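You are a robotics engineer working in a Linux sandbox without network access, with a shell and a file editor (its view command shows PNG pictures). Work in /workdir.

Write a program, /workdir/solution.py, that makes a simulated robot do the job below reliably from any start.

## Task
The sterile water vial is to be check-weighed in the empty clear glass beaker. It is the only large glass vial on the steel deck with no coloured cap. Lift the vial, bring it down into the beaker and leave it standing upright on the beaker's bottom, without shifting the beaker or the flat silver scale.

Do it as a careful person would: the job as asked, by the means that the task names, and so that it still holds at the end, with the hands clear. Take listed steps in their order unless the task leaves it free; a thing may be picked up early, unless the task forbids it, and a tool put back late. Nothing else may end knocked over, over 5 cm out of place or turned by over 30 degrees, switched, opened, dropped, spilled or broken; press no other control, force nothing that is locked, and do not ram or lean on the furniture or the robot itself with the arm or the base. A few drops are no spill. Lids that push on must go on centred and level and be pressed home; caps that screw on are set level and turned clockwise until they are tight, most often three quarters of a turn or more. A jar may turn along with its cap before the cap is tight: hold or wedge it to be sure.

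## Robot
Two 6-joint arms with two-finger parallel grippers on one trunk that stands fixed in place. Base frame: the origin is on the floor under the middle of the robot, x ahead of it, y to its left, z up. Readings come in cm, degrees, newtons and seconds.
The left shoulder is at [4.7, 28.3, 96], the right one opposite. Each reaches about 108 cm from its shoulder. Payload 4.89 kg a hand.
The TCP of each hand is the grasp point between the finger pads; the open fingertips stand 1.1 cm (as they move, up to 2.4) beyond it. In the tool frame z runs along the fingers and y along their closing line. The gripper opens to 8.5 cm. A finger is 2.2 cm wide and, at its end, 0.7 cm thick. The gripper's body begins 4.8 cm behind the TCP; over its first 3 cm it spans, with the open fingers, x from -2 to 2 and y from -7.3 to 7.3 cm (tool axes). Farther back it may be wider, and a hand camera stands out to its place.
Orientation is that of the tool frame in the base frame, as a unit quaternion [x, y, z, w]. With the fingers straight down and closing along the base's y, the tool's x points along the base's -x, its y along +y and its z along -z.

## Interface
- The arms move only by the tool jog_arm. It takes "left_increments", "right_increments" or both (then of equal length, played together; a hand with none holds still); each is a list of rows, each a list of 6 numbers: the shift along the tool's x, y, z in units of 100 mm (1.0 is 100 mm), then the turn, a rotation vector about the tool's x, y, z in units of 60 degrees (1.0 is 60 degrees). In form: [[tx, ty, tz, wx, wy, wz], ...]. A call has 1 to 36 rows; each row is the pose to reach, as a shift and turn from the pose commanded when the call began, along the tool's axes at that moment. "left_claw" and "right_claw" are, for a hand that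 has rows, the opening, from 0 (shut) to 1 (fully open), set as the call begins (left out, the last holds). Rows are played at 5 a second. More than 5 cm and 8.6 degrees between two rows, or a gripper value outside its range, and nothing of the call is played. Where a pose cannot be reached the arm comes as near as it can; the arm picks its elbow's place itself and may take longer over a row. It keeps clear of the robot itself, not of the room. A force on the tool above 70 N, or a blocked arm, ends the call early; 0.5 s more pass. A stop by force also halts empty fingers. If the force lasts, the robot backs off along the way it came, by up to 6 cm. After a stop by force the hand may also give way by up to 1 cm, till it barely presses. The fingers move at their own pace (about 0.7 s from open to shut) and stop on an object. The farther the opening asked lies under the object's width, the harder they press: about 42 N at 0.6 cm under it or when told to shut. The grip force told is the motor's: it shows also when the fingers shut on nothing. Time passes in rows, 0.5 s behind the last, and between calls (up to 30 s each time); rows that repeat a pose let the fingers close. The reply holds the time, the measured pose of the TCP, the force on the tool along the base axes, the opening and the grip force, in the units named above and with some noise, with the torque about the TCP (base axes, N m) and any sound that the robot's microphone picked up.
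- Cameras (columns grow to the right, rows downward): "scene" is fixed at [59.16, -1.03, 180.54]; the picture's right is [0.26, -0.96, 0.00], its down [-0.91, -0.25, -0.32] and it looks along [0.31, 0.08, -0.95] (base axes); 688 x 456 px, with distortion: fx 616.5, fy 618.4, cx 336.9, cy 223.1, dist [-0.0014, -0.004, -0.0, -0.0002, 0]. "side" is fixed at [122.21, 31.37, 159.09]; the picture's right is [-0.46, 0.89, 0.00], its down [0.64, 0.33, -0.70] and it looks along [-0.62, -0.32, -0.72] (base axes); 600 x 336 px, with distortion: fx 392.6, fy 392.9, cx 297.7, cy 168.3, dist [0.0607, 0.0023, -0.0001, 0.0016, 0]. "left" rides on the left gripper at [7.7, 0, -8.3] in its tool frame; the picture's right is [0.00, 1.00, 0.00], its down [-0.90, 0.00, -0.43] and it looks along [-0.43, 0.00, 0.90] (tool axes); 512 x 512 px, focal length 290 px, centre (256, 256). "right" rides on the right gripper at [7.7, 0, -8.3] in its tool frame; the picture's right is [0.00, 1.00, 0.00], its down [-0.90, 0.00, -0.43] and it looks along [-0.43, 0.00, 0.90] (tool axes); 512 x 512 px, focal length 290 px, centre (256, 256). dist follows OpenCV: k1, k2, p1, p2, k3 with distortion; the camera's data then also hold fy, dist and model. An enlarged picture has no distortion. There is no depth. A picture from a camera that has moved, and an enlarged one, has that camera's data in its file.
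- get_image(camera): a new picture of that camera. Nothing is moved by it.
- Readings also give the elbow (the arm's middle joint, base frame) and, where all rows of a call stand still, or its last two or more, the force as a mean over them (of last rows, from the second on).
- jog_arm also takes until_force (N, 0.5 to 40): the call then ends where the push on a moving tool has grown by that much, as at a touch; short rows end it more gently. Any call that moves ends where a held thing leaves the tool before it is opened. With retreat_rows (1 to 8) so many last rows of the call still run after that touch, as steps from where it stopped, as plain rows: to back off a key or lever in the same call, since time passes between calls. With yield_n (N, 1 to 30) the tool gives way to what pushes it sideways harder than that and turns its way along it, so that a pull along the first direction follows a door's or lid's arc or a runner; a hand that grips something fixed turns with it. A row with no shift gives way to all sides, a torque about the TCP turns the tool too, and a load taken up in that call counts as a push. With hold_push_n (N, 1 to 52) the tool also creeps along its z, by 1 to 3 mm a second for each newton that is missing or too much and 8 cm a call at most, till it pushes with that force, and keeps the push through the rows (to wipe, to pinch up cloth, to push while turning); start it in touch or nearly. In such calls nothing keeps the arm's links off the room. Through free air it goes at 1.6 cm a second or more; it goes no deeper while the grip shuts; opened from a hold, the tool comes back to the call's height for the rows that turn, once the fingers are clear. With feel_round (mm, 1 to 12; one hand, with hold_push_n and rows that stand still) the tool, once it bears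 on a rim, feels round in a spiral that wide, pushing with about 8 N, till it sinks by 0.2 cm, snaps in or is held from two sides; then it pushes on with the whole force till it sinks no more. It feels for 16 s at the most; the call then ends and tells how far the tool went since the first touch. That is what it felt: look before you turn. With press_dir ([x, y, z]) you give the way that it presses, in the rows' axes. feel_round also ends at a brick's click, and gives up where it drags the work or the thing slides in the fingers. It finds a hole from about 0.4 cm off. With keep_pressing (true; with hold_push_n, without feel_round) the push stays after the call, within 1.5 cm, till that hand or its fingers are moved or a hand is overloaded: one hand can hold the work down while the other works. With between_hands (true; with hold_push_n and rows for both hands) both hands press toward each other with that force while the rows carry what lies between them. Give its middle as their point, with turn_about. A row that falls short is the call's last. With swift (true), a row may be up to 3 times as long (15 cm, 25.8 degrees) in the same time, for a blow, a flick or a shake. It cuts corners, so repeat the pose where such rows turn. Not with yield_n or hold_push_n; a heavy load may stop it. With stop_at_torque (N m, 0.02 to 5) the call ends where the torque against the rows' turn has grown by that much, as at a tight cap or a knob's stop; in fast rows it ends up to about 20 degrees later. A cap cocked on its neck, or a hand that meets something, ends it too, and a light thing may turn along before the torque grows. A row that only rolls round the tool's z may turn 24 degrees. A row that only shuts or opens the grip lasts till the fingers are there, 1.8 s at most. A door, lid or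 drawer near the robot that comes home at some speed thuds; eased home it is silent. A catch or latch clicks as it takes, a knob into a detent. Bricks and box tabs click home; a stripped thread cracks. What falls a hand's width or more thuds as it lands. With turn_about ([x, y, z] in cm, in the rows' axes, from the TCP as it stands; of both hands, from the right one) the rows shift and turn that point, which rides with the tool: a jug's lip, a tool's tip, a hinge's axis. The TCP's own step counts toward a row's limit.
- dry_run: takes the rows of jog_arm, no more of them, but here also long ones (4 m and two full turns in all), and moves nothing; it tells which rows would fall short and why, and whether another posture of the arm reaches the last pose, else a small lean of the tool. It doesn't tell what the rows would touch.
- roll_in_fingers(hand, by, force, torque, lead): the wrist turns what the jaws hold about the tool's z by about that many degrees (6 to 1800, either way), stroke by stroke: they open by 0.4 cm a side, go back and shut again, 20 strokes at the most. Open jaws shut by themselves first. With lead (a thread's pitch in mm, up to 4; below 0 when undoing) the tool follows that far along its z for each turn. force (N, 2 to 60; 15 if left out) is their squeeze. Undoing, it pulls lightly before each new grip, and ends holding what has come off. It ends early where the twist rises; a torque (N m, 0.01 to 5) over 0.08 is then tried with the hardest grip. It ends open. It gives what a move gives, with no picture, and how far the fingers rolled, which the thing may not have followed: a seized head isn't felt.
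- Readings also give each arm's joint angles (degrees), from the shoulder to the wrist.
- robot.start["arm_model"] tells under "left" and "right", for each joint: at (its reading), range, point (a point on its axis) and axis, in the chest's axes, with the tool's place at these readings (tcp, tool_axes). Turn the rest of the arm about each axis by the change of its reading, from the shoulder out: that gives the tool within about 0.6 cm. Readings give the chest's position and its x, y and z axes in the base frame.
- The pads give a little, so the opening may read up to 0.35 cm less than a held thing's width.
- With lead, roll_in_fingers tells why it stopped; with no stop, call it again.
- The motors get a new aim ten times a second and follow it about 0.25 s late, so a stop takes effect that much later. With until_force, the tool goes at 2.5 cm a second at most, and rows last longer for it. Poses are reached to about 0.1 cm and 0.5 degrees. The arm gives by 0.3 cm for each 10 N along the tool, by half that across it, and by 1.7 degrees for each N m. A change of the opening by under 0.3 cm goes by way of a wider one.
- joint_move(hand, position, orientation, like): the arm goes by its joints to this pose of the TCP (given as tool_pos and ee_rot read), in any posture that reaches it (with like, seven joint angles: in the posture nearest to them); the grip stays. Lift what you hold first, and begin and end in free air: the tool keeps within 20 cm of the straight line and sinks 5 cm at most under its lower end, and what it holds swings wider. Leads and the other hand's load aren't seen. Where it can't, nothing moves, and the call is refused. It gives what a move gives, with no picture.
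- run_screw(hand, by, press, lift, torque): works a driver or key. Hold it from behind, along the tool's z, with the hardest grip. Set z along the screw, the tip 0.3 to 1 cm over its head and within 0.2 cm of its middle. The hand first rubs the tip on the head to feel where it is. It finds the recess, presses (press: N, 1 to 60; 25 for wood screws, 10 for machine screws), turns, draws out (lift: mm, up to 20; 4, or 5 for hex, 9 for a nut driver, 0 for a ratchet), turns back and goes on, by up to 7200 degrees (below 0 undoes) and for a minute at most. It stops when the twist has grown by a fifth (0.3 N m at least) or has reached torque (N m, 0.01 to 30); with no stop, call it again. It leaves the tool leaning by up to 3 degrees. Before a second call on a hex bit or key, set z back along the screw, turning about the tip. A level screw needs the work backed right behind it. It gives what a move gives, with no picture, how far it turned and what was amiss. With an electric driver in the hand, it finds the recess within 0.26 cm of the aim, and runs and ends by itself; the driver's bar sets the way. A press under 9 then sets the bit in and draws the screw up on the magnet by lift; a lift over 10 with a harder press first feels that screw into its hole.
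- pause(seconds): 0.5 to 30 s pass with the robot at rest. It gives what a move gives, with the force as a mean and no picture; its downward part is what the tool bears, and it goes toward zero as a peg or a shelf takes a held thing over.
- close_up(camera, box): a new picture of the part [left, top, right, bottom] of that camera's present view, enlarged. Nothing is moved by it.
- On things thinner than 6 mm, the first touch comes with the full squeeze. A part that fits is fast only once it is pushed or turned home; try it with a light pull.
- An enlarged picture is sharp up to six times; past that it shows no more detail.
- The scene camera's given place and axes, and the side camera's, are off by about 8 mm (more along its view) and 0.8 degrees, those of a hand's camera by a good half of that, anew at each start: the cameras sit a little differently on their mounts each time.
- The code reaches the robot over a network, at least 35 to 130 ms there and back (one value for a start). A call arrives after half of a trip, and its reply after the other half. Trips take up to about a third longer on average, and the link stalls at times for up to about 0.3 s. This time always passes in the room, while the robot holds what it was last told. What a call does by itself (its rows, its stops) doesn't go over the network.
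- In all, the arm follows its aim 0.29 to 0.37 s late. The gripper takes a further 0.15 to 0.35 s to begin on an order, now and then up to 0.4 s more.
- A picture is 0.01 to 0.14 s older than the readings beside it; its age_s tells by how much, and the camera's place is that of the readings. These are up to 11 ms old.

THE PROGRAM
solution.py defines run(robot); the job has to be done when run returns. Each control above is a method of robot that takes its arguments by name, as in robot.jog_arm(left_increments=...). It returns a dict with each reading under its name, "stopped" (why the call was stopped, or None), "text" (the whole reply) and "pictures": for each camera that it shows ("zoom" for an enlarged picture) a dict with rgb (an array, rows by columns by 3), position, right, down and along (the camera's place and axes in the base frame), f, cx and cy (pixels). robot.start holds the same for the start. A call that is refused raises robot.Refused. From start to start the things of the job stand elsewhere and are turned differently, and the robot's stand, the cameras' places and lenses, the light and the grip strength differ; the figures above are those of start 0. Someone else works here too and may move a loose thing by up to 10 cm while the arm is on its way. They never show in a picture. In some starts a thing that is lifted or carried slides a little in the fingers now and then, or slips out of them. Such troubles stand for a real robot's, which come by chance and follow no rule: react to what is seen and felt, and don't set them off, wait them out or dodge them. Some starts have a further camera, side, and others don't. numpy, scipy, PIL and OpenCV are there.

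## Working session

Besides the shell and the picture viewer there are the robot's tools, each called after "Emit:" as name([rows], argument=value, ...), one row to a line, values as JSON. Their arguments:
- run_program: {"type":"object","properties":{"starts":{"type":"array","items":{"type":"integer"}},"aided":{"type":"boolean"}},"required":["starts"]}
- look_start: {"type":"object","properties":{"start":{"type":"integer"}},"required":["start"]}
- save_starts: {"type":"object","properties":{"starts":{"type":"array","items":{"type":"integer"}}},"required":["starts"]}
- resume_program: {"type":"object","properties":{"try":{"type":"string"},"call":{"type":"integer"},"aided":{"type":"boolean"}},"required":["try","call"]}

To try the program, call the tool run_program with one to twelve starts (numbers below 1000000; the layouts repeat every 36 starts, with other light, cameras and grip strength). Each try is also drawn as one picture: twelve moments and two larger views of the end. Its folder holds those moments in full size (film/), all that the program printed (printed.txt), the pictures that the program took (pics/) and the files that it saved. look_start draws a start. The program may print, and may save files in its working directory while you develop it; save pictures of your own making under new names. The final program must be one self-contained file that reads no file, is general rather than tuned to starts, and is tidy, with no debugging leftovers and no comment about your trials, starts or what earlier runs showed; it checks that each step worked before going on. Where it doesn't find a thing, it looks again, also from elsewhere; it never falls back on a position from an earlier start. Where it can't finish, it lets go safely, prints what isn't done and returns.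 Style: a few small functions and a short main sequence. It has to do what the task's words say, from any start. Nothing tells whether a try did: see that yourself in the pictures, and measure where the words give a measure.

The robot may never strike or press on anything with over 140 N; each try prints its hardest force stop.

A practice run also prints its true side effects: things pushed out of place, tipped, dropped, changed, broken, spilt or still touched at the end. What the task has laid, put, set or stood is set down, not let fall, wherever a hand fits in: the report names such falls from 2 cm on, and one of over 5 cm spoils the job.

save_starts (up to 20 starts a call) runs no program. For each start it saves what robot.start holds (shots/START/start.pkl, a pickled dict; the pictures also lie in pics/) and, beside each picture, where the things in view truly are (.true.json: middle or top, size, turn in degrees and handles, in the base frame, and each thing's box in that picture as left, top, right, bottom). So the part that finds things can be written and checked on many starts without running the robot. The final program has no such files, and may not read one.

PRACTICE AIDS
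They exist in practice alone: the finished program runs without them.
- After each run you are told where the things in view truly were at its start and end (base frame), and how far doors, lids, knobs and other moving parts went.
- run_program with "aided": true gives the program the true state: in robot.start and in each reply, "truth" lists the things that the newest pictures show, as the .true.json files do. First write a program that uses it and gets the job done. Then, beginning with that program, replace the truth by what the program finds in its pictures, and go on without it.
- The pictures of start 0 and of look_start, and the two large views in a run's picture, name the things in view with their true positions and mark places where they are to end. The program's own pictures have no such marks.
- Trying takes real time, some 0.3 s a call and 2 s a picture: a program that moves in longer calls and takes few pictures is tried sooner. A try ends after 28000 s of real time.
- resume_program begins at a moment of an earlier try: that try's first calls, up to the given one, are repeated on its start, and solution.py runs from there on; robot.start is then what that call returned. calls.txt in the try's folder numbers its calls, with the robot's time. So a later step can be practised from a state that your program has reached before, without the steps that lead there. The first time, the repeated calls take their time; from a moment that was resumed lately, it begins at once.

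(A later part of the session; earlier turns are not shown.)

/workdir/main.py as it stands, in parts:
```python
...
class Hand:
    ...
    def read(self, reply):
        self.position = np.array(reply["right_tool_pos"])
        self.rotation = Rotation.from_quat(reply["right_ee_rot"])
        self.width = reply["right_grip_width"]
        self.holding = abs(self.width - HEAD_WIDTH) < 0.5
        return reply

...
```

```bash
cd /workdir && cat main.py
```

```text
"""Stand the uncapped sterile water vial upright in the beaker on the scale.

Both are glass, so they are found by laying their outlines over a picture's edges.
The vial is carried by its crimped head, the only part that stays above the beaker's
rim, with the fingers leaning forward for reach. Lengths in cm, angles in degrees.
"""
from collections import namedtuple

import cv2
import numpy as np
from numpy.linalg import norm
from scipy.spatial.transform import Rotation

UP = np.array([0.0, 0.0, 1.0])
DECK = np.array([90.0, -5.0, 78.0])  # middle of the region that is searched
DECK_REACH = (28, 55)
VIAL_RADIUS = 2.42
HEAD_WIDTH = 2.05
HEAD = 5.15  # from the vial's middle to where its head is gripped
PAD = 0.8  # from the TCP to the spot of the pads that holds the head
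BEAKER_FLOOR = 0.4
CARRY = 4.0  # height of the carried vial over the deck
TILT = 58  # lean of the fingers from the vertical
HAND_PARTS = [(0, 0, 0), (0, 4.5, -7), (0, -4.5, -7), (8, 0, -10)]  # tips, knuckles, camera
LIKELY = 0.36  # least match of the vial's outline where it is expected to be
ATTEMPTS = 6

Shape = namedtuple("Shape", "name height sure points")  # sure: least match that counts as seen
Found = namedtuple("Found", "score middle axis")


class Setback(Exception):
    """A step did not work."""


def require(condition, complaint):
    if not condition:
        raise Setback(complaint)


def unit(vector):
    return vector / norm(vector)


def turn(axis, angle):
    return Rotation.from_rotvec(np.multiply(axis, angle), degrees=True)


def best(found):
    return max(found, key=lambda each: each.score, default=Found(0.0, None, None))


def blend(found):
    """The mean of the matches that are nearly as good as the best."""
    scores, middles, axes = map(np.array, zip(*found))
    weights = np.exp((scores - scores.max()) / 0.03)
    return Found(scores.max(), weights @ middles / weights.sum(), unit(weights @ axes))


# ---------------------------------------------------------------- seeing

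def round_shape(name, height, sure, walls, rings):
    """Sample walls (r0, z0, r1, z1, count) and rings (r, z, arc facing the eye, count)."""
    points = []
    for r0, z0, r1, z1, count in walls:
        for k in (np.arange(count) + 0.5) / count:
            r, z = r0 + k * (r1 - r0), z0 + k * (z1 - z0)
            points += [(r, z - height / 2, 0, side, (r1 - r0) / (z1 - z0)) for side in (-1, 1)]
    for r, z, arc, count in rings:
        for k in (np.arange(count) + 0.5) / count:
            points.append((r, z - height / 2, np.radians(arc) * (k - 0.5), 0, 0))
    return Shape(name, height, sure, np.array(points, np.float32).T)


VIAL_WALLS = [(2.42, 0.4, 2.42, 7.2, 20), (2.12, 7.8, 0.97, 8.85, 5),
              (0.85, 9.1, 0.85, 9.7, 2), (1.04, 9.8, 1.04, 10.6, 3)]
VIAL = round_shape(
    "vial", 10.7, sure=0.42, walls=VIAL_WALLS,
    rings=[(0.97, 10.68, 360, 20), (0.42, 10.72, 360, 10), (1.0, 9.78, 150, 5),  # head
           (2.2, 7.13, 360, 24), (2.2, 0.7, 360, 16),  # water
           (2.42, 6.42, 150, 8), (2.42, 1.56, 150, 8),  # label
           (2.1, 0.3, 140, 8), (2.38, 0.2, 140, 8)])  # foot
FALLEN_VIAL = round_shape(
    "vial", 10.7, sure=0.5, walls=VIAL_WALLS,
    rings=[(0.97, 10.68, 150, 8), (1.0, 9.78, 150, 8),
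           (2.42, 6.42, 150, 12), (2.42, 1.56, 150, 12), (2.38, 0.2, 140, 8)])
BEAKER = round_shape(
    "beaker", 9.5, sure=0.42, walls=[(3.41, 0.6, 3.41, 8.8, 18), (3.15, 0.6, 3.15, 8.8, 12)],
    rings=[(3.47, 9.42, 360, 48), (2.62, 0.08, 360, 30), (2.19, 0.08, 360, 30), (3.2, 0.2, 140, 10)])
RIM = round_shape("rim", 9.5, sure=0.2, walls=[], rings=[(3.47, 9.42, 280, 48)])


class View:
    """A picture with its camera; mount is the camera's offset along its own axes."""

    def __init__(self, picture, mount=(0, 0, 0)):
        self.rgb, self.f = picture["rgb"], picture["f"]
        self.centre = np.array([picture["cx"], picture["cy"]]) - 0.5
        self.axes = np.array([picture["right"], picture["down"], picture["along"]])
        self.eye = picture["position"] + mount @ self.axes
        if "dist" in picture:
            lens, ideal = (np.array([[self.f, 0, self.centre[0]], [0, fy, self.centre[1]], [0, 0, 1]])
                           for fy in (picture["fy"], self.f))
            self.rgb = cv2.undistort(self.rgb, lens, np.array(picture["dist"], float), None, ideal)
        self.edges = {0: edge_directions(self.rgb)}

    def pixel(self, point):
        x, y, depth = self.axes @ (point - self.eye)
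        return self.centre + self.f * np.array([x, y]) / depth

    def outline(self, shape, middles, axis):
        """Pixels, tangents and visibility of the shape's points, a row for each middle."""
        r, z, angle, side, slope = shape.points
        middles = np.float32((middles - self.eye) @ self.axes.T)
        axis = np.float32(self.axes @ axis)
        eye_height = -(middles @ axis)[:, None]
        front = -middles - eye_height * axis
        eye_range = norm(front, axis=1, keepdims=True) + 1e-6
        front /= eye_range
        cos = np.where(side, (r + slope * (eye_height - z)) / eye_range, np.cos(angle))
        sin = np.where(side, side * np.sqrt(np.maximum(0, 1 - cos ** 2)), np.sin(angle))
        middles, front, flank, axis = (np.atleast_2d(v).T[..., None]
                                       for v in (middles, front, np.cross(axis, front), axis))
        outward = cos * front + sin * flank
        points = middles + r * outward + z * axis
        tangents = np.where(side, axis + slope * outward, cos * flank - sin * front)
        rays = points[:2] / np.maximum(points[2], 1)
        pixels = np.float32(self.f * rays + self.centre[:, None, None])
        return pixels, tangents[:2] - rays * tangents[2], (abs(cos) <= 1) & (points[2] > 1)

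    def match(self, shape, middles, axis, blur):
        """How well the picture's edges run along the outline, for each middle."""
        if blur not in self.edges:
            self.edges[blur] = cv2.GaussianBlur(self.edges[0], (0, 0), blur)
        scores = []
        for first in range(0, len(middles), 500):
            (x, y), (tx, ty), visible = self.outline(shape, middles[first:first + 500], axis)
            edge = cv2.remap(self.edges[blur], x, y, cv2.INTER_LINEAR)
            along = edge[..., 0] * (ty * ty - tx * tx) - edge[..., 1] * 2 * tx * ty
            scores.append((visible * along / (tx * tx + ty * ty + 1e-9)).mean(axis=1))
        return np.concatenate(scores)

    def search(self, shape, around, reach, axes=(UP,), count=1, pixels=2.0):
        """The best separate matches on the level plane through around."""
        step = pixels * norm(around - self.eye) / self.f
        x, y = np.broadcast_to(reach, 2)
        middles = around + np.mgrid[-x:x:step, -y:y:step, 0:1].reshape(3, -1).T
        scores = np.array([self.match(shape, middles, axis, 0.45 * pixels) for axis in axes])
        found = []
        for _ in range(count):
            k, i = np.unravel_index(scores.argmax(), scores.shape)
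            found.append(Found(scores[k, i], middles[i], axes[k]))
            scores[:, norm(middles - middles[i], axis=1) < 3] = -1
        return found

    def fit(self, shape, middle, axis=UP, steps=(3.0, 1.5, 0.5, 0.15)):
        """The best match near middle, in all three directions; steps are in pixels."""
        ray, distance = unit(middle - self.eye), norm(middle - self.eye)
        across = unit(np.cross(ray, self.axes[1]))
        basis = np.array([across, np.cross(ray, across), ray * distance / 5]) * distance / self.f
        grid = np.mgrid[-4:5, -4:5, -3:4].reshape(3, -1).T @ basis
        for step in steps:
            scores = self.match(shape, middle + step * grid, axis, max(0.7, 0.45 * step))
            middle = middle + step * grid[scores.argmax()]
        return Found(scores.max(), middle, axis)

    def capped(self, shape, found):
        """Whether this is a vial with a coloured cap."""
        if shape.name != "vial":
            return False
        top = found.middle + found.axis * VIAL.height / 2
        size = max(3, int(self.f / norm(top - self.eye)))
        colour = cv2.getRectSubPix(self.rgb, (size, size), tuple(self.pixel(top))).mean(axis=(0, 1))
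        return np.ptp(colour) > 0.25 * colour.max()


def edge_directions(rgb):
    """Gradient directions as doubled angles, scaled so that faint edges count like strong ones."""
    light = np.log(np.float32(rgb) + 20)
    detail = cv2.GaussianBlur(light, (0, 0), 0.8) - cv2.GaussianBlur(light, (0, 0), 4)
    gx, gy = cv2.Scharr(detail, -1, 1, 0) / 32, cv2.Scharr(detail, -1, 0, 1) / 32
    xx, yy, xy = (gx * gx).mean(axis=2), (gy * gy).mean(axis=2), (gx * gy).mean(axis=2)
    strength = (xx + yy + cv2.GaussianBlur(xx + yy, (0, 0), 3)) / 2 + 0.006 ** 2
    return np.dstack([xx - yy, 2 * xy]) / strength[..., None]


# ---------------------------------------------------------------- moving

class Hand:
    """The right hand with its camera."""

    def __init__(self, robot):
        self.robot = robot
        self.read(robot.start)
        self.rest = self.position, self.rotation
        self.shoulder = np.add(robot.start["chest position"], robot.start["arm_model"]["right"]["point"][0])
        self.mount = np.zeros(3)
        self.hold = None  # the held vial's middle and axis in the tool frame
        self.free_place = None  # where the held vial can be stood on the deck

    def read(self, reply):
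        self.position = np.array(reply["right_tool_pos"])
        self.rotation = Rotation.from_quat(reply["right_ee_rot"])
        self.width = reply["right_grip_width"]
        self.holding = abs(self.width - HEAD_WIDTH) < 0.5
        return reply

    def move(self, position, rotation=None, step=4.0, **options):
        """Go straight to a pose, step cm a row; returns why the move was stopped, or None."""
        back = self.rotation.inv()
        shift = back.apply(position - self.position)
        twist = np.zeros(3) if rotation is None else (back * rotation).as_rotvec(degrees=True)
        count = int(np.clip(np.ceil(max(norm(shift) / step, norm(twist) / 8)), 1, 35))
        rows = np.outer(np.r_[1:count + 1, count] / count, np.r_[shift / 10, twist / 60])
        return self.read(self.robot.jog_arm(right_increments=rows.tolist(), **options))["stopped"]

    def reach(self, position, rotation=None, step=2.5, within=0.12):
        """Move, and correct until the pose is truly reached."""
        rotation = self.rotation if rotation is None else rotation
        for _ in range(3):
            stopped = self.move(position, rotation, step)
            require(not stopped, stopped)
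            if norm(position - self.position) < within:
                return
        require(norm(position - self.position) < within + 0.3, "the arm cannot reach that far")

    def rise(self):
        self.move(np.r_[self.position[:2], max(self.position[2], DECK[2] + 26)], step=2)

    def grip(self, opening):
        self.move(self.position, right_claw=opening / 8.5)

    def load(self):
        """Mean upward force on the tool."""
        return self.read(self.robot.pause(seconds=1))["right_mean force"][2]

    def facing(self, point, tilt=TILT, swing=0, roll=0):
        """Fingers leaning from the shoulder toward a point, the camera underneath."""
        x, y, _ = point - self.shoulder
        heading = np.degrees(np.arctan2(y, x)) + swing
        return Rotation.from_euler("ZYZ", [heading, 180 - tilt, roll], degrees=True)

    def overreach(self, position, rotation):
        """The level offset by which a pose lies beyond the arm's reach."""
        wrist = position - rotation.apply([0, 0, 24]) - self.shoulder
        return unit(wrist * [1, 1, 0]) * max(0, norm(wrist) - 89)

    def view(self):
        return View(self.robot.get_image(camera="right")["pictures"]["right"], self.mount)

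    def look_at(self, point, tilt=35, swing=0, roll=0):
        """A view of a point from above all that stands on the deck."""
        rotation = self.facing(point, tilt, swing, roll)
        position = point - rotation.apply([3, 0, 16])
        position -= self.overreach(position, rotation)
        position[2] = max(position[2], DECK[2] + 20)
        stopped = self.move(position, rotation, right_claw=1)
        require(not stopped, stopped)
        return self.view()


# ---------------------------------------------------------------- finding

def spot(robot, camera, shape, height, axes):
    """Find a shape with a fixed camera, checking the likely places in close-ups."""
    view = View(robot.get_image(camera=camera)["pictures"][camera])
    rows, columns = view.rgb.shape[:2]
    for guess in view.search(shape, DECK + height * UP, DECK_REACH, axes, count=10, pixels=1.5):
        x, y = np.clip(view.pixel(guess.middle), 60, [columns - 60, rows - 60]).astype(int).tolist()
        close = View(robot.close_up(camera=camera, box=[x - 60, y - 60, x + 60, y + 60])["pictures"]["zoom"])
        found = best(close.fit(shape, guess.middle, axis) for axis in nearby(guess.axis))
        if found.score > shape.sure + 0.03 and not close.capped(shape, found):
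            yield found._replace(middle=guess.middle)


def nearby(axis):
    """The axes to try for something that stands, or lies roughly along axis."""
    return [UP] if axis[2] > 0.5 else [turn(UP, angle).apply(axis) for angle in range(-8, 9, 2)]


def find_near(view, shape, around, reach=11, axes=(UP,)):
    """The best match in a hand view, also a scale's height higher or lower."""
    guesses = [guess for lift in (-1.5, 0, 1.5)
               for guess in view.search(shape, around + lift * UP, reach, axes, count=4, pixels=3)]
    found = [view.fit(shape, guess.middle, axis) for guess in guesses for axis in nearby(guess.axis)]
    return best(each for each in found
                if abs(each.middle[2] - around[2]) < 4 and not view.capped(shape, each))


def find(hand, *postures):
    """Find a thing with the fixed cameras and confirm it from close by, or else scan the deck.

    A posture is a shape, the height of its middle over the deck, and its possible axes.
    """
    cameras = [camera for camera in ("scene", "side") if camera in hand.robot.start["pictures"]]
    for camera in cameras:
        for shape, height, axes in postures:
            for guess in spot(hand.robot, camera, shape, height, axes):
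                found = find_near(hand.look_at(guess.middle), shape, guess.middle, axes=[guess.axis])
                if found.score > shape.sure:
                    return found
                hand.move(*hand.rest)
    for shape, height, axes in postures:
        for aside in (15, -3, -21, -39):
            place = DECK + [0, aside, height]
            found = find_near(hand.look_at(place + 10 * UP, tilt=20), shape, place, 20, axes)
            if found.score > shape.sure + 0.05:
                return found
    raise Setback(f"the {shape.name} was not found")


def find_beaker(hand):
    return find(hand, (BEAKER, BEAKER.height / 2 + 1.5, [UP]))


def find_vial(hand):
    level = [turn(UP, angle).apply([1, 0, 0]) for angle in range(0, 360, 10)]
    return find(hand, (VIAL, VIAL.height / 2, [UP]), (FALLEN_VIAL, VIAL_RADIUS, level))


def calibrate(hand, beaker):
    """Find the hand camera's offset on its mount: with it, all views of the beaker agree."""
    terms, places = [], []
    for tilt, swing, roll in ((25, 20, -60), (55, 0, 0), (25, -20, 60)):
        view = hand.look_at(beaker.middle, tilt, swing, roll)
        seen = find_near(view, BEAKER, beaker.middle, reach=3)
        require(seen.score > BEAKER.sure, "the beaker is no longer where it was")
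        terms.append(np.c_[np.eye(3), -view.axes.T])
        places.append(seen.middle)
    terms, places = np.vstack(terms), np.concatenate(places)
    solution = np.linalg.lstsq(terms, places, rcond=None)[0]
    require(abs(terms @ solution - places).max() < 0.7, "the views of the beaker disagree")
    hand.mount = hand.mount + solution[3:]
    return beaker._replace(middle=solution[:3])


def held_vial(hand):
    """Where the vial hangs in the fingers, and how it leans."""
    require(hand.holding, "the vial is not in the fingers")
    view = hand.view()
    head = hand.position + hand.rotation.apply([0, 0, PAD])
    hinge = hand.rotation.apply([0, 1, 0])
    axes = [turn(hinge, lean).apply(UP) for lean in range(-24, 25, 2)]
    vial = blend([view.fit(VIAL, head - (HEAD + sunk) * axis, axis, steps=(4.0, 1.5, 0.5))
                  for axis in axes for sunk in (-0.8, 0, 0.8)])
    require(vial.score > LIKELY, "the vial cannot be made out in the fingers")
    if hand.hold is not None:  # the clear first sighting counts until the vial is seen to slide
        offset, axis = hand.rotation.apply(hand.hold)
        if view.match(VIAL, [hand.position + offset], axis, 0.7)[0] > vial.score - 0.15:
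            return Found(vial.score, hand.position + offset, axis)
    hand.hold = hand.rotation.inv().apply([vial.middle - hand.position, vial.axis])
    return vial


def stands_in(vial, beaker):
    return vial.axis[2] > 0.5 and norm((vial.middle - beaker.middle)[:2]) < 2


# ---------------------------------------------------------------- steps

def grip_place(middle, rotation):
    """Where the TCP is when it holds the head of a vial that stands with this middle."""
    return middle + HEAD * UP - rotation.apply([0, 0, PAD])


def open_place(vial, beaker):
    """Where the vial could stand on its side of the scale, well clear of it and of the deck's edge."""
    aside = np.copysign(28, vial.middle[1] - beaker.middle[1])
    return np.r_[beaker.middle[:2] + [-1, aside], DECK[2] + VIAL.height / 2]


def pick_up(hand, vial):
    """Close in on the standing vial, looking again at each stage, and grip its head."""
    rotation = hand.facing(vial.middle)
    hand.grip(5.5)
    for gap in (7, 0):
        hand.reach(grip_place(vial.middle, rotation) - rotation.apply([0, 0, gap]), rotation, within=0.4)
        vial = hand.view().fit(VIAL, vial.middle)
        require(vial.score > LIKELY, "the vial is no longer where it was")
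    hand.reach(grip_place(vial.middle, rotation), rotation)
    hand.free_place = vial.middle
    hand.grip(0)
    require(hand.holding, "the fingers missed the vial's head")


def carry_low(hand, place):
    """Carry the vial just above the deck to a place."""
    hand.reach(hand.position + CARRY * UP, step=1.5, within=0.5)
    require(hand.holding, "the vial slipped out as it was lifted")
    hand.free_place, rotation = place, hand.facing(place)
    hand.reach(grip_place(place + CARRY * UP, rotation), rotation, step=2, within=0.5)
    require(hand.holding, "the vial slipped out on the way")


def bring_over(hand, beaker):
    """Raise the vial, see the beaker once more from beside it, and bring the vial over its rim."""
    over = (BEAKER.height / 2 + 2 + VIAL.height / 2) * UP
    hand.reach(np.r_[hand.position[:2], (beaker.middle + over)[2] + HEAD], step=2, within=0.5)
    for _ in range(3):
        rotation = hand.facing(beaker.middle)
        left = rotation.apply([0, 1, 0])
        beside = beaker.middle + over - 10 * left - 11 * np.cross(left, UP)
        hand.reach(grip_place(beside, rotation), rotation, within=0.5)
        before, beaker = beaker, find_near(hand.view(), BEAKER, beaker.middle)
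        require(beaker.score > BEAKER.sure, "the beaker is no longer where it was")
        if norm(beaker.middle - before.middle) < 1:
            hand.reach(hand.position + beaker.middle + over - held_vial(hand).middle)
            if hand.view().search(RIM, beaker.middle, 0.5, pixels=1)[0].score > RIM.sure:
                return beaker
    raise Setback("the beaker's rim is not under the vial")


def centre_over(hand, place):
    """Hold the vial upright over a place, however it has slid in the fingers; returns how high."""
    for _ in range(5):
        vial = held_vial(hand)
        goal = np.r_[place[:2], vial.middle[2]]
        lean = np.cross(vial.axis, UP)
        upright = norm(lean) < np.radians(3.5)
        if upright and norm(vial.middle - goal) < 0.2:
            return goal[2] - place[2]
        fix = Rotation.from_rotvec(np.zeros(3) if upright else lean)
        hand.reach(goal + fix.apply(hand.position - vial.middle), fix * hand.rotation)
    raise Setback("the vial does not hang steadily")


def set_down(hand, place):
    """Lower the vial in stages until its weight is borne, let go and draw the fingers off."""
    hanging = hand.load()
    for _ in range(9):
        height = centre_over(hand, place)
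        landing = height < 1.5
        if landing:
            stopped = hand.move(hand.position - (max(height, 0) + 1.2) * UP, step=0.12, until_force=2)
        else:
            stopped = hand.move(hand.position - min(height - 1, 3.5) * UP, step=0.5, until_force=2.5)
        borne = (landing or stopped) and hand.load() - hanging > 1
        if borne:
            break
    require(hand.holding, "the vial slipped out on the way down")
    require(borne and held_vial(hand).middle[2] < place[2] + 1.8, "the vial did not come down on its foot")
    hand.grip(HEAD_WIDTH + 1.3)
    hand.reach(hand.position + 4 * UP - hand.rotation.apply([0, 0, 6]), step=2, within=1)


def clear_grip(hand, vial, beaker):
    """An orientation for taking a fallen vial's head, within reach and clear of the beaker."""
    head = vial.middle + HEAD * vial.axis
    for tilt in (15, 24, 32, 40):
        x, y, _ = hand.facing(head, tilt).inv().apply(vial.axis)
        for roll in sorted(np.degrees([np.arctan2(y, x), np.arctan2(-y, -x)]), key=abs):
            rotation = hand.facing(head, tilt, roll=roll)
            gaps = norm((head + rotation.apply(HAND_PARTS) - beaker.middle)[:, :2], axis=1)
            if abs(roll) < 140 and gaps.min() > 7 and not hand.overreach(head, rotation).any():
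                return rotation
    raise Setback("the fallen vial cannot be reached safely")


def stand_up(hand, vial, beaker):
    """Lift a fallen vial loosely by its head, so that it swings upright, and stand it down."""
    rotation = clear_grip(hand, vial, beaker)
    hand.reach(vial.middle + HEAD * vial.axis - rotation.apply([0, 0, 15]), rotation, step=4, within=3)
    view = hand.view()
    vial = best(view.fit(FALLEN_VIAL, vial.middle, unit(axis + slope * UP))
                for axis in nearby(vial.axis) for slope in (0, 0.08, 0.16))
    require(vial.score > FALLEN_VIAL.sure, "the fallen vial has rolled on")
    rotation = clear_grip(hand, vial, beaker)
    grasp = vial.middle + HEAD * vial.axis - rotation.apply([0, 0, PAD + 0.6])
    hand.grip(HEAD_WIDTH + 1.7)
    hand.reach(grasp - rotation.apply([0, 0, 5]), rotation)
    hand.move(grasp, rotation, step=0.4, until_force=4)
    hand.grip(HEAD_WIDTH - 0.15)
    place = hand.free_place = open_place(vial, beaker)
    hanging = vial.middle + (VIAL.height + 1.5) * UP
    hand.reach(hanging - hand.overreach(hanging, rotation), rotation, step=1, within=2)
    hand.reach(np.r_[place[:2], hanging[2]], hand.facing(place, tilt=45), step=1.5, within=1)
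    hand.grip(0)
    set_down(hand, place)
    vial = find_near(hand.look_at(place), VIAL, place)
    require(vial.score > VIAL.sure, "the fallen vial did not stay upright")
    return vial


def check_result(hand, beaker, place):
    vial = hand.view().fit(VIAL, place)
    require(vial.score > VIAL.sure and stands_in(vial, beaker), "the vial is not seen standing in the beaker")


def put_back(hand):
    """Stand the held vial on the deck; by feel alone if it cannot be seen."""
    rotation = hand.facing(hand.free_place)
    goal = grip_place(hand.free_place, rotation)
    hand.move(np.r_[goal[:2], hand.position[2]], rotation, step=2.5)
    try:
        set_down(hand, hand.free_place)
    except Setback:
        if hand.holding:
            hand.move(goal - 2 * UP, step=0.3, until_force=4)
            hand.grip(HEAD_WIDTH + 1.3)


def withdraw(hand):
    """Take the hand clear of the deck, with nothing left in it."""
    hand.rise()
    if hand.holding:
        put_back(hand)
        hand.rise()
    hand.move(*hand.rest)


def do_job(hand):
    beaker = find_beaker(hand)
    if not hand.mount.any():
        beaker = calibrate(hand, beaker)
    hand.move(*hand.rest)
    vial = find_vial(hand)
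    if stands_in(vial, beaker):
        return
    if vial.axis[2] < 0.5:
        vial = stand_up(hand, vial, beaker)
    pick_up(hand, vial)
    carry_low(hand, open_place(vial, beaker))
    beaker = bring_over(hand, beaker)
    place = beaker.middle + (BEAKER_FLOOR + (VIAL.height - BEAKER.height) / 2) * UP
    set_down(hand, place)
    check_result(hand, beaker, place)


def run(robot):
    hand = Hand(robot)
    for _ in range(ATTEMPTS):
        try:
            do_job(hand)
            print("The vial stands upright in the beaker.")
            return
        except (Setback, robot.Refused) as setback:
            print(f"Setback: {setback}")
        finally:
            withdraw(hand)
    print("Not done: the vial does not stand in the beaker.")
```

```bash
cd /workdir && cat drop_tail.py trace_tail.py summ.py; ls runs; ls runs/014
```

```text
def _before(robot):
    T={t['name']:t for t in robot.start['truth']}; v=np.array(T['sterile water vial']['centre'])
    ang,dy=_MODE[min(_MODE,key=lambda k:norm(np.subtract(k,v[:2])))]; G=globals(); print('tip',ang,dy); f=G['bring_over']
    def g(hand,beaker):
        G['bring_over']=f
        R=turn(np.cross(UP,turn(UP,ang).apply([1,0,0])),33)*hand.rotation
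        P=hand.position+[0,dy,0]+turn(UP,ang).apply([6,0,0]); hand.move(P-hand.overreach(P,R),R,step=2); hand.grip(8); robot.pause(seconds=2)
        raise Setback('harness')
    G['bring_over']=g
_MODE={(87.8,-9.8):(92,8),(84.0,-23.5):(10,0),(92.7,-18.3):(100,0),(101.1,-8.4):(-50,0),(89.1,-22.8):(180,0),(90,-22.5):(-95,0),(92.9,-18.6):(50,0),(87.9,-11.4):(-135,0)}


# ======== development tracing
import pickle as _pk, time as _time
_tf=open('trace.txt','w'); _log=[]
np.set_printoptions(precision=2,suppress=True,linewidth=200)
def _t(*a): print(*a,file=_tf,flush=True)
def _fmt(x):
    if isinstance(x,Found): return 'F(%.2f %s %s)'%(x.score,x.middle,'' if x.axis is UP else x.axis)
    if isinstance(x,Shape): return x.name
    if isinstance(x,Rotation): return 'R%s'%x.as_euler('ZYZ',degrees=True).round()
    if isinstance(x,(list,tuple)): return '['+' '.join(map(_fmt,x[:3]))+']'
    if isinstance(x,(np.ndarray,str,int,float)) or x is None: return str(x)
    return '.'
def _wrap(o,n):
    f=o[n] if isinstance(o,dict) else getattr(o,n)
    def g(*a,**k):
        t0=_time.process_time(); r=f(*a,**k)
        _t(n,*[_fmt(x) for x in a[1:3]],{q:w for q,w in k.items() if q!='axes'} or '','->',_fmt(r),*((a[0].position,a[0].width) if n=='move' else ()),*((a[0].mount,) if n=='calibrate' else ()),'%.1fs'%(_time.process_time()-t0) if _time.process_time()-t0>.5 else '')
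        return r
    o.__setitem__(n,g) if isinstance(o,dict) else setattr(o,n,g)
for _n in('find_near','calibrate','held_vial','find','pick_up','carry_low','clear_grip','bring_over','set_down','stand_up'): _wrap(globals(),_n)
for _n in('move','load'): _wrap(Hand,_n)
import sys as _sys, warnings as _w; _w.simplefilter('ignore')
def _wrapv(n,callers):
    f=getattr(View,n)
    def g(*a,**k):
        r=f(*a,**k); c=_sys._getframe(1).f_code.co_name
        if c in callers: _t('  ',c,n,*[_fmt(x) for x in a[1:3]],'->',_fmt(r) if n!='capped' else r)
        return r
    setattr(View,n,g)
_wrapv('fit',('pick_up','check_result')); _wrapv('search',('bring_over',)); _wrapv('capped',('spot',))
class _R:
    def __init__(s,r): s.r=r; s.start=r.start; s.Refused=r.Refused
    def __getattr__(s,n):
        def g(**k):
            o=getattr(s.r,n)(**k); T={t['name']:t for t in o.get('truth',[])}
            for c,p in o['pictures'].items():
                p=dict(p); p['rgb']=cv2.imencode('.png',p['rgb'])[1]; _log.append(dict(cam=c,pic=p,truth=T))
                if c=='zoom': _log.pop()
                else: _t('PIC',len(_log)-1,c,*[(T[x]['centre'],T[x].get('tilt')) for x in('sterile water vial','lab beaker') if x in T])
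            for l in o['text'].split('\n'):
                if n=='jog_arm' and l and not l.startswith(('left_','right_','chest','time','right joints allow','stopped')): _t('   NOTE',l)
            return o
        return g
_run=run
def run(robot):
    robot=_R(robot)
    try:
        if '_before' in globals(): _before(robot)
        _run(robot)
    finally: _pk.dump(_log[:70],open('log2.pkl','wb'))
import sys,re
for d in sys.argv[1:]:
    L=open(d+'/trace.txt').read().split('\n'); print('==',d); pic=''
    for l in L:
        if l.startswith('PIC'): pic=l
        if l.startswith('held_vial') or 'check_result' in l:
            print('  ',re.sub(r'\s+',' ',l.split('->')[1].split(')')[0]),'|',pic.split('right')[1][:28])
        if 'NOTE' in l: print(l[:150])
002_start0
003_start1
003_start2
003_start3
003_start4
003_start5
003_start6
004_start10
004_start11
004_start12
004_start13
004_start14
004_start15
004_start16
004_start17
004_start18
004_start7
004_start8
004_start9
005_start18
005_start45
005_start52
006_start12
006_start14
006_start19
007_start12
007_start14
007_start19
008_start10
008_start11
008_start13
008_start16
008_start17
008_start18
008_start8
008_start9
009_start16
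009_start18
009_start19
009_start54
009_start55
009_start88
010_start18
010_start37
010_start38
010_start39
010_start40
010_start42
010_start49
010_start88
011_start44
011_start46
011_start47
011_start53
011_start75
011_start76
011_start81
011_start91
012_start112
012_start124
012_start37
012_start38
012_start72
012_start75
012_start77
012_start79
012_start84
012_start86
012_start87
012_start90
013_start20
013_start21
013_start22
013_start23
013_start24
013_start25
014_start10
014_start11
014_start12
014_start14
014_start19
014_start20
014_start8
014_start9ls: cannot access 'runs/014': No such file or directory
```

```bash
cd /workdir && for d in runs/014_*; do echo == $d; cat $d/printed.txt | head -12; grep -c stand_up $d/trace.txt; done; sed -i 's/\[1,0,0\])),33)/[1,0,0])),50)/' drop_tail.py; grep -n ',50)' drop_tail.py
```

```text
== runs/014_start10
tip 100 0
Setback: harness
The vial stands upright in the beaker.
0
== runs/014_start11
tip -50 0
Setback: harness
The vial stands upright in the beaker.
0
== runs/014_start12
tip 50 0
Setback: harness
The vial stands upright in the beaker.
0
== runs/014_start14
tip -95 0
Setback: harness
The vial stands upright in the beaker.
0
== runs/014_start19
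tip 180 0
Setback: harness
The vial stands upright in the beaker.
0
== runs/014_start20
tip 92 8
Setback: harness
The vial stands upright in the beaker.
1
== runs/014_start8
tip -135 0
Setback: harness
The vial stands upright in the beaker.
0
== runs/014_start9
tip 10 0
Setback: harness
The vial stands upright in the beaker.
0
7:        R=turn(np.cross(UP,turn(UP,ang).apply([1,0,0])),50)*hand.rotation
```

```bash
cd /workdir && cat main.py trace_tail.py drop_tail.py > solution.py; python3 -c "import ast;ast.parse(open('solution.py').read())"
```

```text
(no output)
```

Emit:
run_program(starts=[9,10,11,19,14,12,8], aided=true)

```text
start 9: the program ran to its end; ended at 114 s after 75 calls; force stops 0; side effects: none; picture: runs/015_start9/film.png
truly, at the start (base frame, cm): sterile water vial middle [84.0, -23.5, 83.3], turned -163.0 degrees; lab beaker middle [95.8, 15.2, 84.5], turned -90.0 degrees
truly, at the end (base frame, cm): sterile water vial middle [95.9, 14.9, 85.5], turned -143.0 degrees; lab beaker middle [95.8, 15.2, 84.5], turned -90.0 degrees
truly, parts that move: bench scale tare button slides from 0 (shut) to 2 (open) mm: -0 at the start, -0 to -0 on the way, -0 at the end; left mixer button slides from 0 (shut) to 4 (open) mm: -0 at the start, -0 to -0 on the way, -0 at the end; right mixer button slides from 0 (shut) to 4 (open) mm: -0 at the start, -0 to -0 on the way, -0 at the end; cell power switch turns from -22 (shut) to 22 (open) degrees: 22 at the start, 22 to 22 on the way, 22 at the end; carousel index button slides from 0 (shut) to 4 (open) mm: -0 at the start, -0 to -0 on the way, -0 at the end; ultraviolet start button slides from 0 (shut) to 4 (open) mm: -0 at the start, -0 to -0 on the way, -0 at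 the end; label print button slides from 0 (shut) to 4 (open) mm: -0 at the start, -0 to -0 on the way, -0 at the end; right cell drawer slides from 0 (shut) to 360 (open) mm: 0 at the start, 0 to 0 on the way, 0 at the end
tip 10 0
Setback: harness
The vial stands upright in the beaker.

start 10: the program ran to its end; ended at 108 s after 75 calls; force stops 0; side effects: none; picture: runs/015_start10/film.png
truly, at the start (base frame, cm): sterile water vial middle [92.7, -18.3, 83.3], turned 155.0 degrees; lab beaker middle [95.8, 15.2, 84.5], turned -90.0 degrees
truly, at the end (base frame, cm): sterile water vial middle [95.9, 15.1, 85.5], turned 158.0 degrees; lab beaker middle [95.8, 15.2, 84.5], turned -90.0 degrees
truly, parts that move: bench scale tare button slides from 0 (shut) to 2 (open) mm: -0 at the start, -0 to -0 on the way, -0 at the end; left mixer button slides from 0 (shut) to 4 (open) mm: -0 at the start, -0 to -0 on the way, -0 at the end; right mixer button slides from 0 (shut) to 4 (open) mm: -0 at the start, -0 to -0 on the way, -0 at the end; cell power switch turns from -22 (shut) to 22 (open) degrees: 22 at the start, 22 to 22 on the way, 22 at the end; carousel index button slides from 0 (shut) to 4 (open) mm: -0 at the start, -0 to -0 on the way, -0 at the end; ultraviolet start button slides from 0 (shut) to 4 (open) mm: -0 at the start, -0 to -0 on the way, -0 at the end; label print button slides from 0 (shut) to 4 (open) mm: -0 at the start, -0 to -0 on the way, -0 at the end; mix time dial turns from -60 (shut) to 60 (open) degrees: -60 at the start, -60 to -60 on the way, -60 at the end
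tip 100 0
Setback: harness
The vial stands upright in the beaker.

start 11: the program ran to its end; ended at 112 s after 70 calls; force stops 0; side effects: none; picture: runs/015_start11/film.png
truly, at the start (base frame, cm): sterile water vial middle [101.1, -8.4, 83.3], turned -54.0 degrees; lab beaker middle [95.8, 10.2, 84.5], turned -90.0 degrees
truly, at the end (base frame, cm): sterile water vial middle [95.9, 9.9, 85.5], turned -18.0 degrees; lab beaker middle [95.8, 10.2, 84.5], turned -90.0 degrees
truly, parts that move: bench scale tare button slides from 0 (shut) to 2 (open) mm: -0 at the start, -0 to -0 on the way, -0 at the end; left mixer button slides from 0 (shut) to 4 (open) mm: -0 at the start, -0 to -0 on the way, -0 at the end; right mixer button slides from 0 (shut) to 4 (open) mm: -0 at the start, -0 to -0 on the way, -0 at the end; cell power switch turns from -22 (shut) to 22 (open) degrees: 22 at the start, 22 to 22 on the way, 22 at the end; sharps bin shutter slides from -114 (shut) to 0 (open) mm: -0 at the start, -0 to -0 on the way, -0 at the end; carousel index button slides from 0 (shut) to 4 (open) mm: -0 at the start, -0 to -0 on the way, -0 at the end; ultraviolet start button slides from 0 (shut) to 4 (open) mm: -0 at the start, -0 to -0 on the way, -0 at the end; label print button slides from 0 (shut) to 4 (open) mm: -0 at the start, -0 to -0 on the way, -0 at the end
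tip -50 0
Setback: harness
The vial stands upright in the beaker.

start 19: the program ran to its end; ended at 326 s after 190 calls; force stops 0; side effects: none; picture: runs/015_start19/film.png
truly, at the start (base frame, cm): sterile water vial middle [89.1, -22.8, 83.3], turned -156.0 degrees; lab beaker middle [90.8, 10.2, 84.5], turned -90.0 degrees
truly, at the end (base frame, cm): sterile water vial middle [96.5, -18.1, 80.4], turned 107.0 degrees; lab beaker middle [90.8, 10.2, 84.5], turned -90.0 degrees
truly, parts that move: bench scale tare button slides from 0 (shut) to 2 (open) mm: -0 at the start, -0 to -0 on the way, -0 at the end; left mixer button slides from 0 (shut) to 4 (open) mm: -0 at the start, -0 to -0 on the way, -0 at the end; right mixer button slides from 0 (shut) to 4 (open) mm: -0 at the start, -0 to -0 on the way, -0 at the end; cell power switch turns from -22 (shut) to 22 (open) degrees: 22 at the start, 22 to 22 on the way, 22 at the end; carousel index button slides from 0 (shut) to 4 (open) mm: -0 at the start, -0 to -0 on the way, -0 at the end; ultraviolet start button slides from 0 (shut) to 4 (open) mm: -0 at the start, -0 to -0 on the way, -0 at the end; label print button slides from 0 (shut) to 4 (open) mm: -0 at the start, -0 to -0 on the way, -0 at the end; mix time dial turns from -60 (shut) to 60 (open) degrees: -60 at the start, -60 to -60 on the way, -60 at the end
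tip 180 0
Setback: the vial slipped out on the way
Setback: harness
Setback: stopped in row 13 (right hand): the held thing left the tool; the commanded pose is now the measured one
Setback: the vial is not in the fingers
Setback: the vial is not in the fingers
Setback: the vial cannot be made out in the fingers
Not done: the vial does not stand in the beaker.

start 14: the program ran to its end; ended at 105 s after 70 calls; force stops 0; side effects: none; picture: runs/015_start14/film.png
truly, at the start (base frame, cm): sterile water vial middle [90.0, -22.5, 83.3], turned -44.0 degrees; lab beaker middle [90.8, 10.2, 84.5], turned -90.0 degrees
truly, at the end (base frame, cm): sterile water vial middle [90.9, 10.1, 85.5], turned -38.0 degrees; lab beaker middle [90.8, 10.3, 84.5], turned -90.0 degrees
truly, parts that move: bench scale tare button slides from 0 (shut) to 2 (open) mm: -0 at the start, -0 to -0 on the way, -0 at the end; left mixer button slides from 0 (shut) to 4 (open) mm: -0 at the start, -0 to -0 on the way, -0 at the end; right mixer button slides from 0 (shut) to 4 (open) mm: -0 at the start, -0 to -0 on the way, -0 at the end; cell power switch turns from -22 (shut) to 22 (open) degrees: 22 at the start, 22 to 22 on the way, 22 at the end; carousel index button slides from 0 (shut) to 4 (open) mm: -0 at the start, -0 to -0 on the way, -0 at the end; ultraviolet start button slides from 0 (shut) to 4 (open) mm: -0 at the start, -0 to -0 on the way, -0 at the end; label print button slides from 0 (shut) to 4 (open) mm: -0 at the start, -0 to -0 on the way, -0 at the end; mix time dial turns from -60 (shut) to 60 (open) degrees: -60 at the start, -60 to -60 on the way, -60 at the end
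tip -95 0
Setback: harness
The vial stands upright in the beaker.

start 12: the program ran to its end; ended at 110 s after 73 calls; force stops 0; side effects: none; picture: runs/015_start12/film.png
truly, at the start (base frame, cm): sterile water vial middle [92.9, -18.6, 83.3], turned 64.0 degrees; lab beaker middle [90.8, 15.2, 84.5], turned -90.0 degrees; bench scale tare button middle [80.4, 9.5, 79.9], slid to -0.0 (shut 0.0, open 0.2); sharps bin middle [90.8, 49.9, 99.0], turned -90.0 degrees; bench scale middle [89.0, 15.0, 78.9], turned -90.0 degrees
truly, at the end (base frame, cm): sterile water vial middle [90.6, 14.9, 85.5], turned 77.0 degrees; lab beaker middle [90.8, 15.2, 84.5], turned -90.0 degrees; bench scale tare button middle [80.4, 9.5, 79.9], slid to -0.0 (shut 0.0, open 0.2); sharps bin middle [90.8, 49.9, 99.0], turned -90.0 degrees; bench scale middle [89.0, 15.0, 78.9], turned -90.0 degrees
truly, parts that move: bench scale tare button slides from 0 (shut) to 2 (open) mm: -0 at the start, -0 to -0 on the way, -0 at the end; left mixer button slides from 0 (shut) to 4 (open) mm: -0 at the start, -0 to -0 on the way, -0 at the end; right mixer button slides from 0 (shut) to 4 (open) mm: -0 at the start, -0 to -0 on the way, -0 at the end; cell power switch turns from -22 (shut) to 22 (open) degrees: 22 at the start, 22 to 22 on the way, 22 at the end; carousel index button slides from 0 (shut) to 4 (open) mm: -0 at the start, -0 to -0 on the way, -0 at the end; ultraviolet start button slides from 0 (shut) to 4 (open) mm: -0 at the start, -0 to -0 on the way, -0 at the end; label print button slides from 0 (shut) to 4 (open) mm: -0 at the start, -0 to -0 on the way, -0 at the end; mix time dial turns from -60 (shut) to 60 (open) degrees: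 -60 at the start, -60 to -60 on the way, -60 at the end
tip 50 0
Setback: harness
The vial stands upright in the beaker.

start 8: the program ran to its end; ended at 104 s after 71 calls; force stops 0; side effects: none; picture: runs/015_start8/film.png
truly, at the start (base frame, cm): sterile water vial middle [87.9, -11.4, 83.3], turned -175.0 degrees; lab beaker middle [85.8, 10.2, 84.5], turned -90.0 degrees; sharps bin middle [85.8, 44.9, 99.0], turned -90.0 degrees; sharps bin shutter middle [88.4, 44.9, 119.8], slid to -0.0 (shut -11.4, open 0.0); bench scale tare button middle [75.4, 4.5, 79.9], slid to -0.0 (shut 0.0, open 0.2); bench scale middle [84.0, 10.0, 78.9], turned -90.0 degrees
truly, at the end (base frame, cm): sterile water vial middle [85.8, 9.6, 85.5], turned 170.0 degrees; lab beaker middle [85.8, 10.2, 84.5], turned -90.0 degrees; sharps bin middle [85.8, 44.9, 99.0], turned -90.0 degrees; sharps bin shutter middle [88.4, 44.9, 119.8], slid to -0.0 (shut -11.4, open 0.0); bench scale tare button middle [75.4, 4.5, 79.9], slid to -0.0 (shut 0.0, open 0.2); bench scale middle [84.0, 10.0, 78.9], turned -90.0 degrees
truly, parts that move: sharps bin shutter slides from -114 (shut) to 0 (open) mm: -0 at the start, -0 to -0 on the way, -0 at the end; bench scale tare button slides from 0 (shut) to 2 (open) mm: -0 at the start, -0 to -0 on the way, -0 at the end; left mixer button slides from 0 (shut) to 4 (open) mm: -0 at the start, -0 to -0 on the way, -0 at the end; right mixer button slides from 0 (shut) to 4 (open) mm: -0 at the start, -0 to -0 on the way, -0 at the end; cell power switch turns from -22 (shut) to 22 (open) degrees: 22 at the start, 22 to 22 on the way, 22 at the end; carousel index button slides from 0 (shut) to 4 (open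) mm: -0 at the start, -0 to -0 on the way, -0 at the end; ultraviolet start button slides from 0 (shut) to 4 (open) mm: -0 at the start, -0 to -0 on the way, -0 at the end; label print button slides from 0 (shut) to 4 (open) mm: -0 at the start, -0 to -0 on the way, -0 at the end
tip -135 0
Setback: harness
The vial stands upright in the beaker.
```

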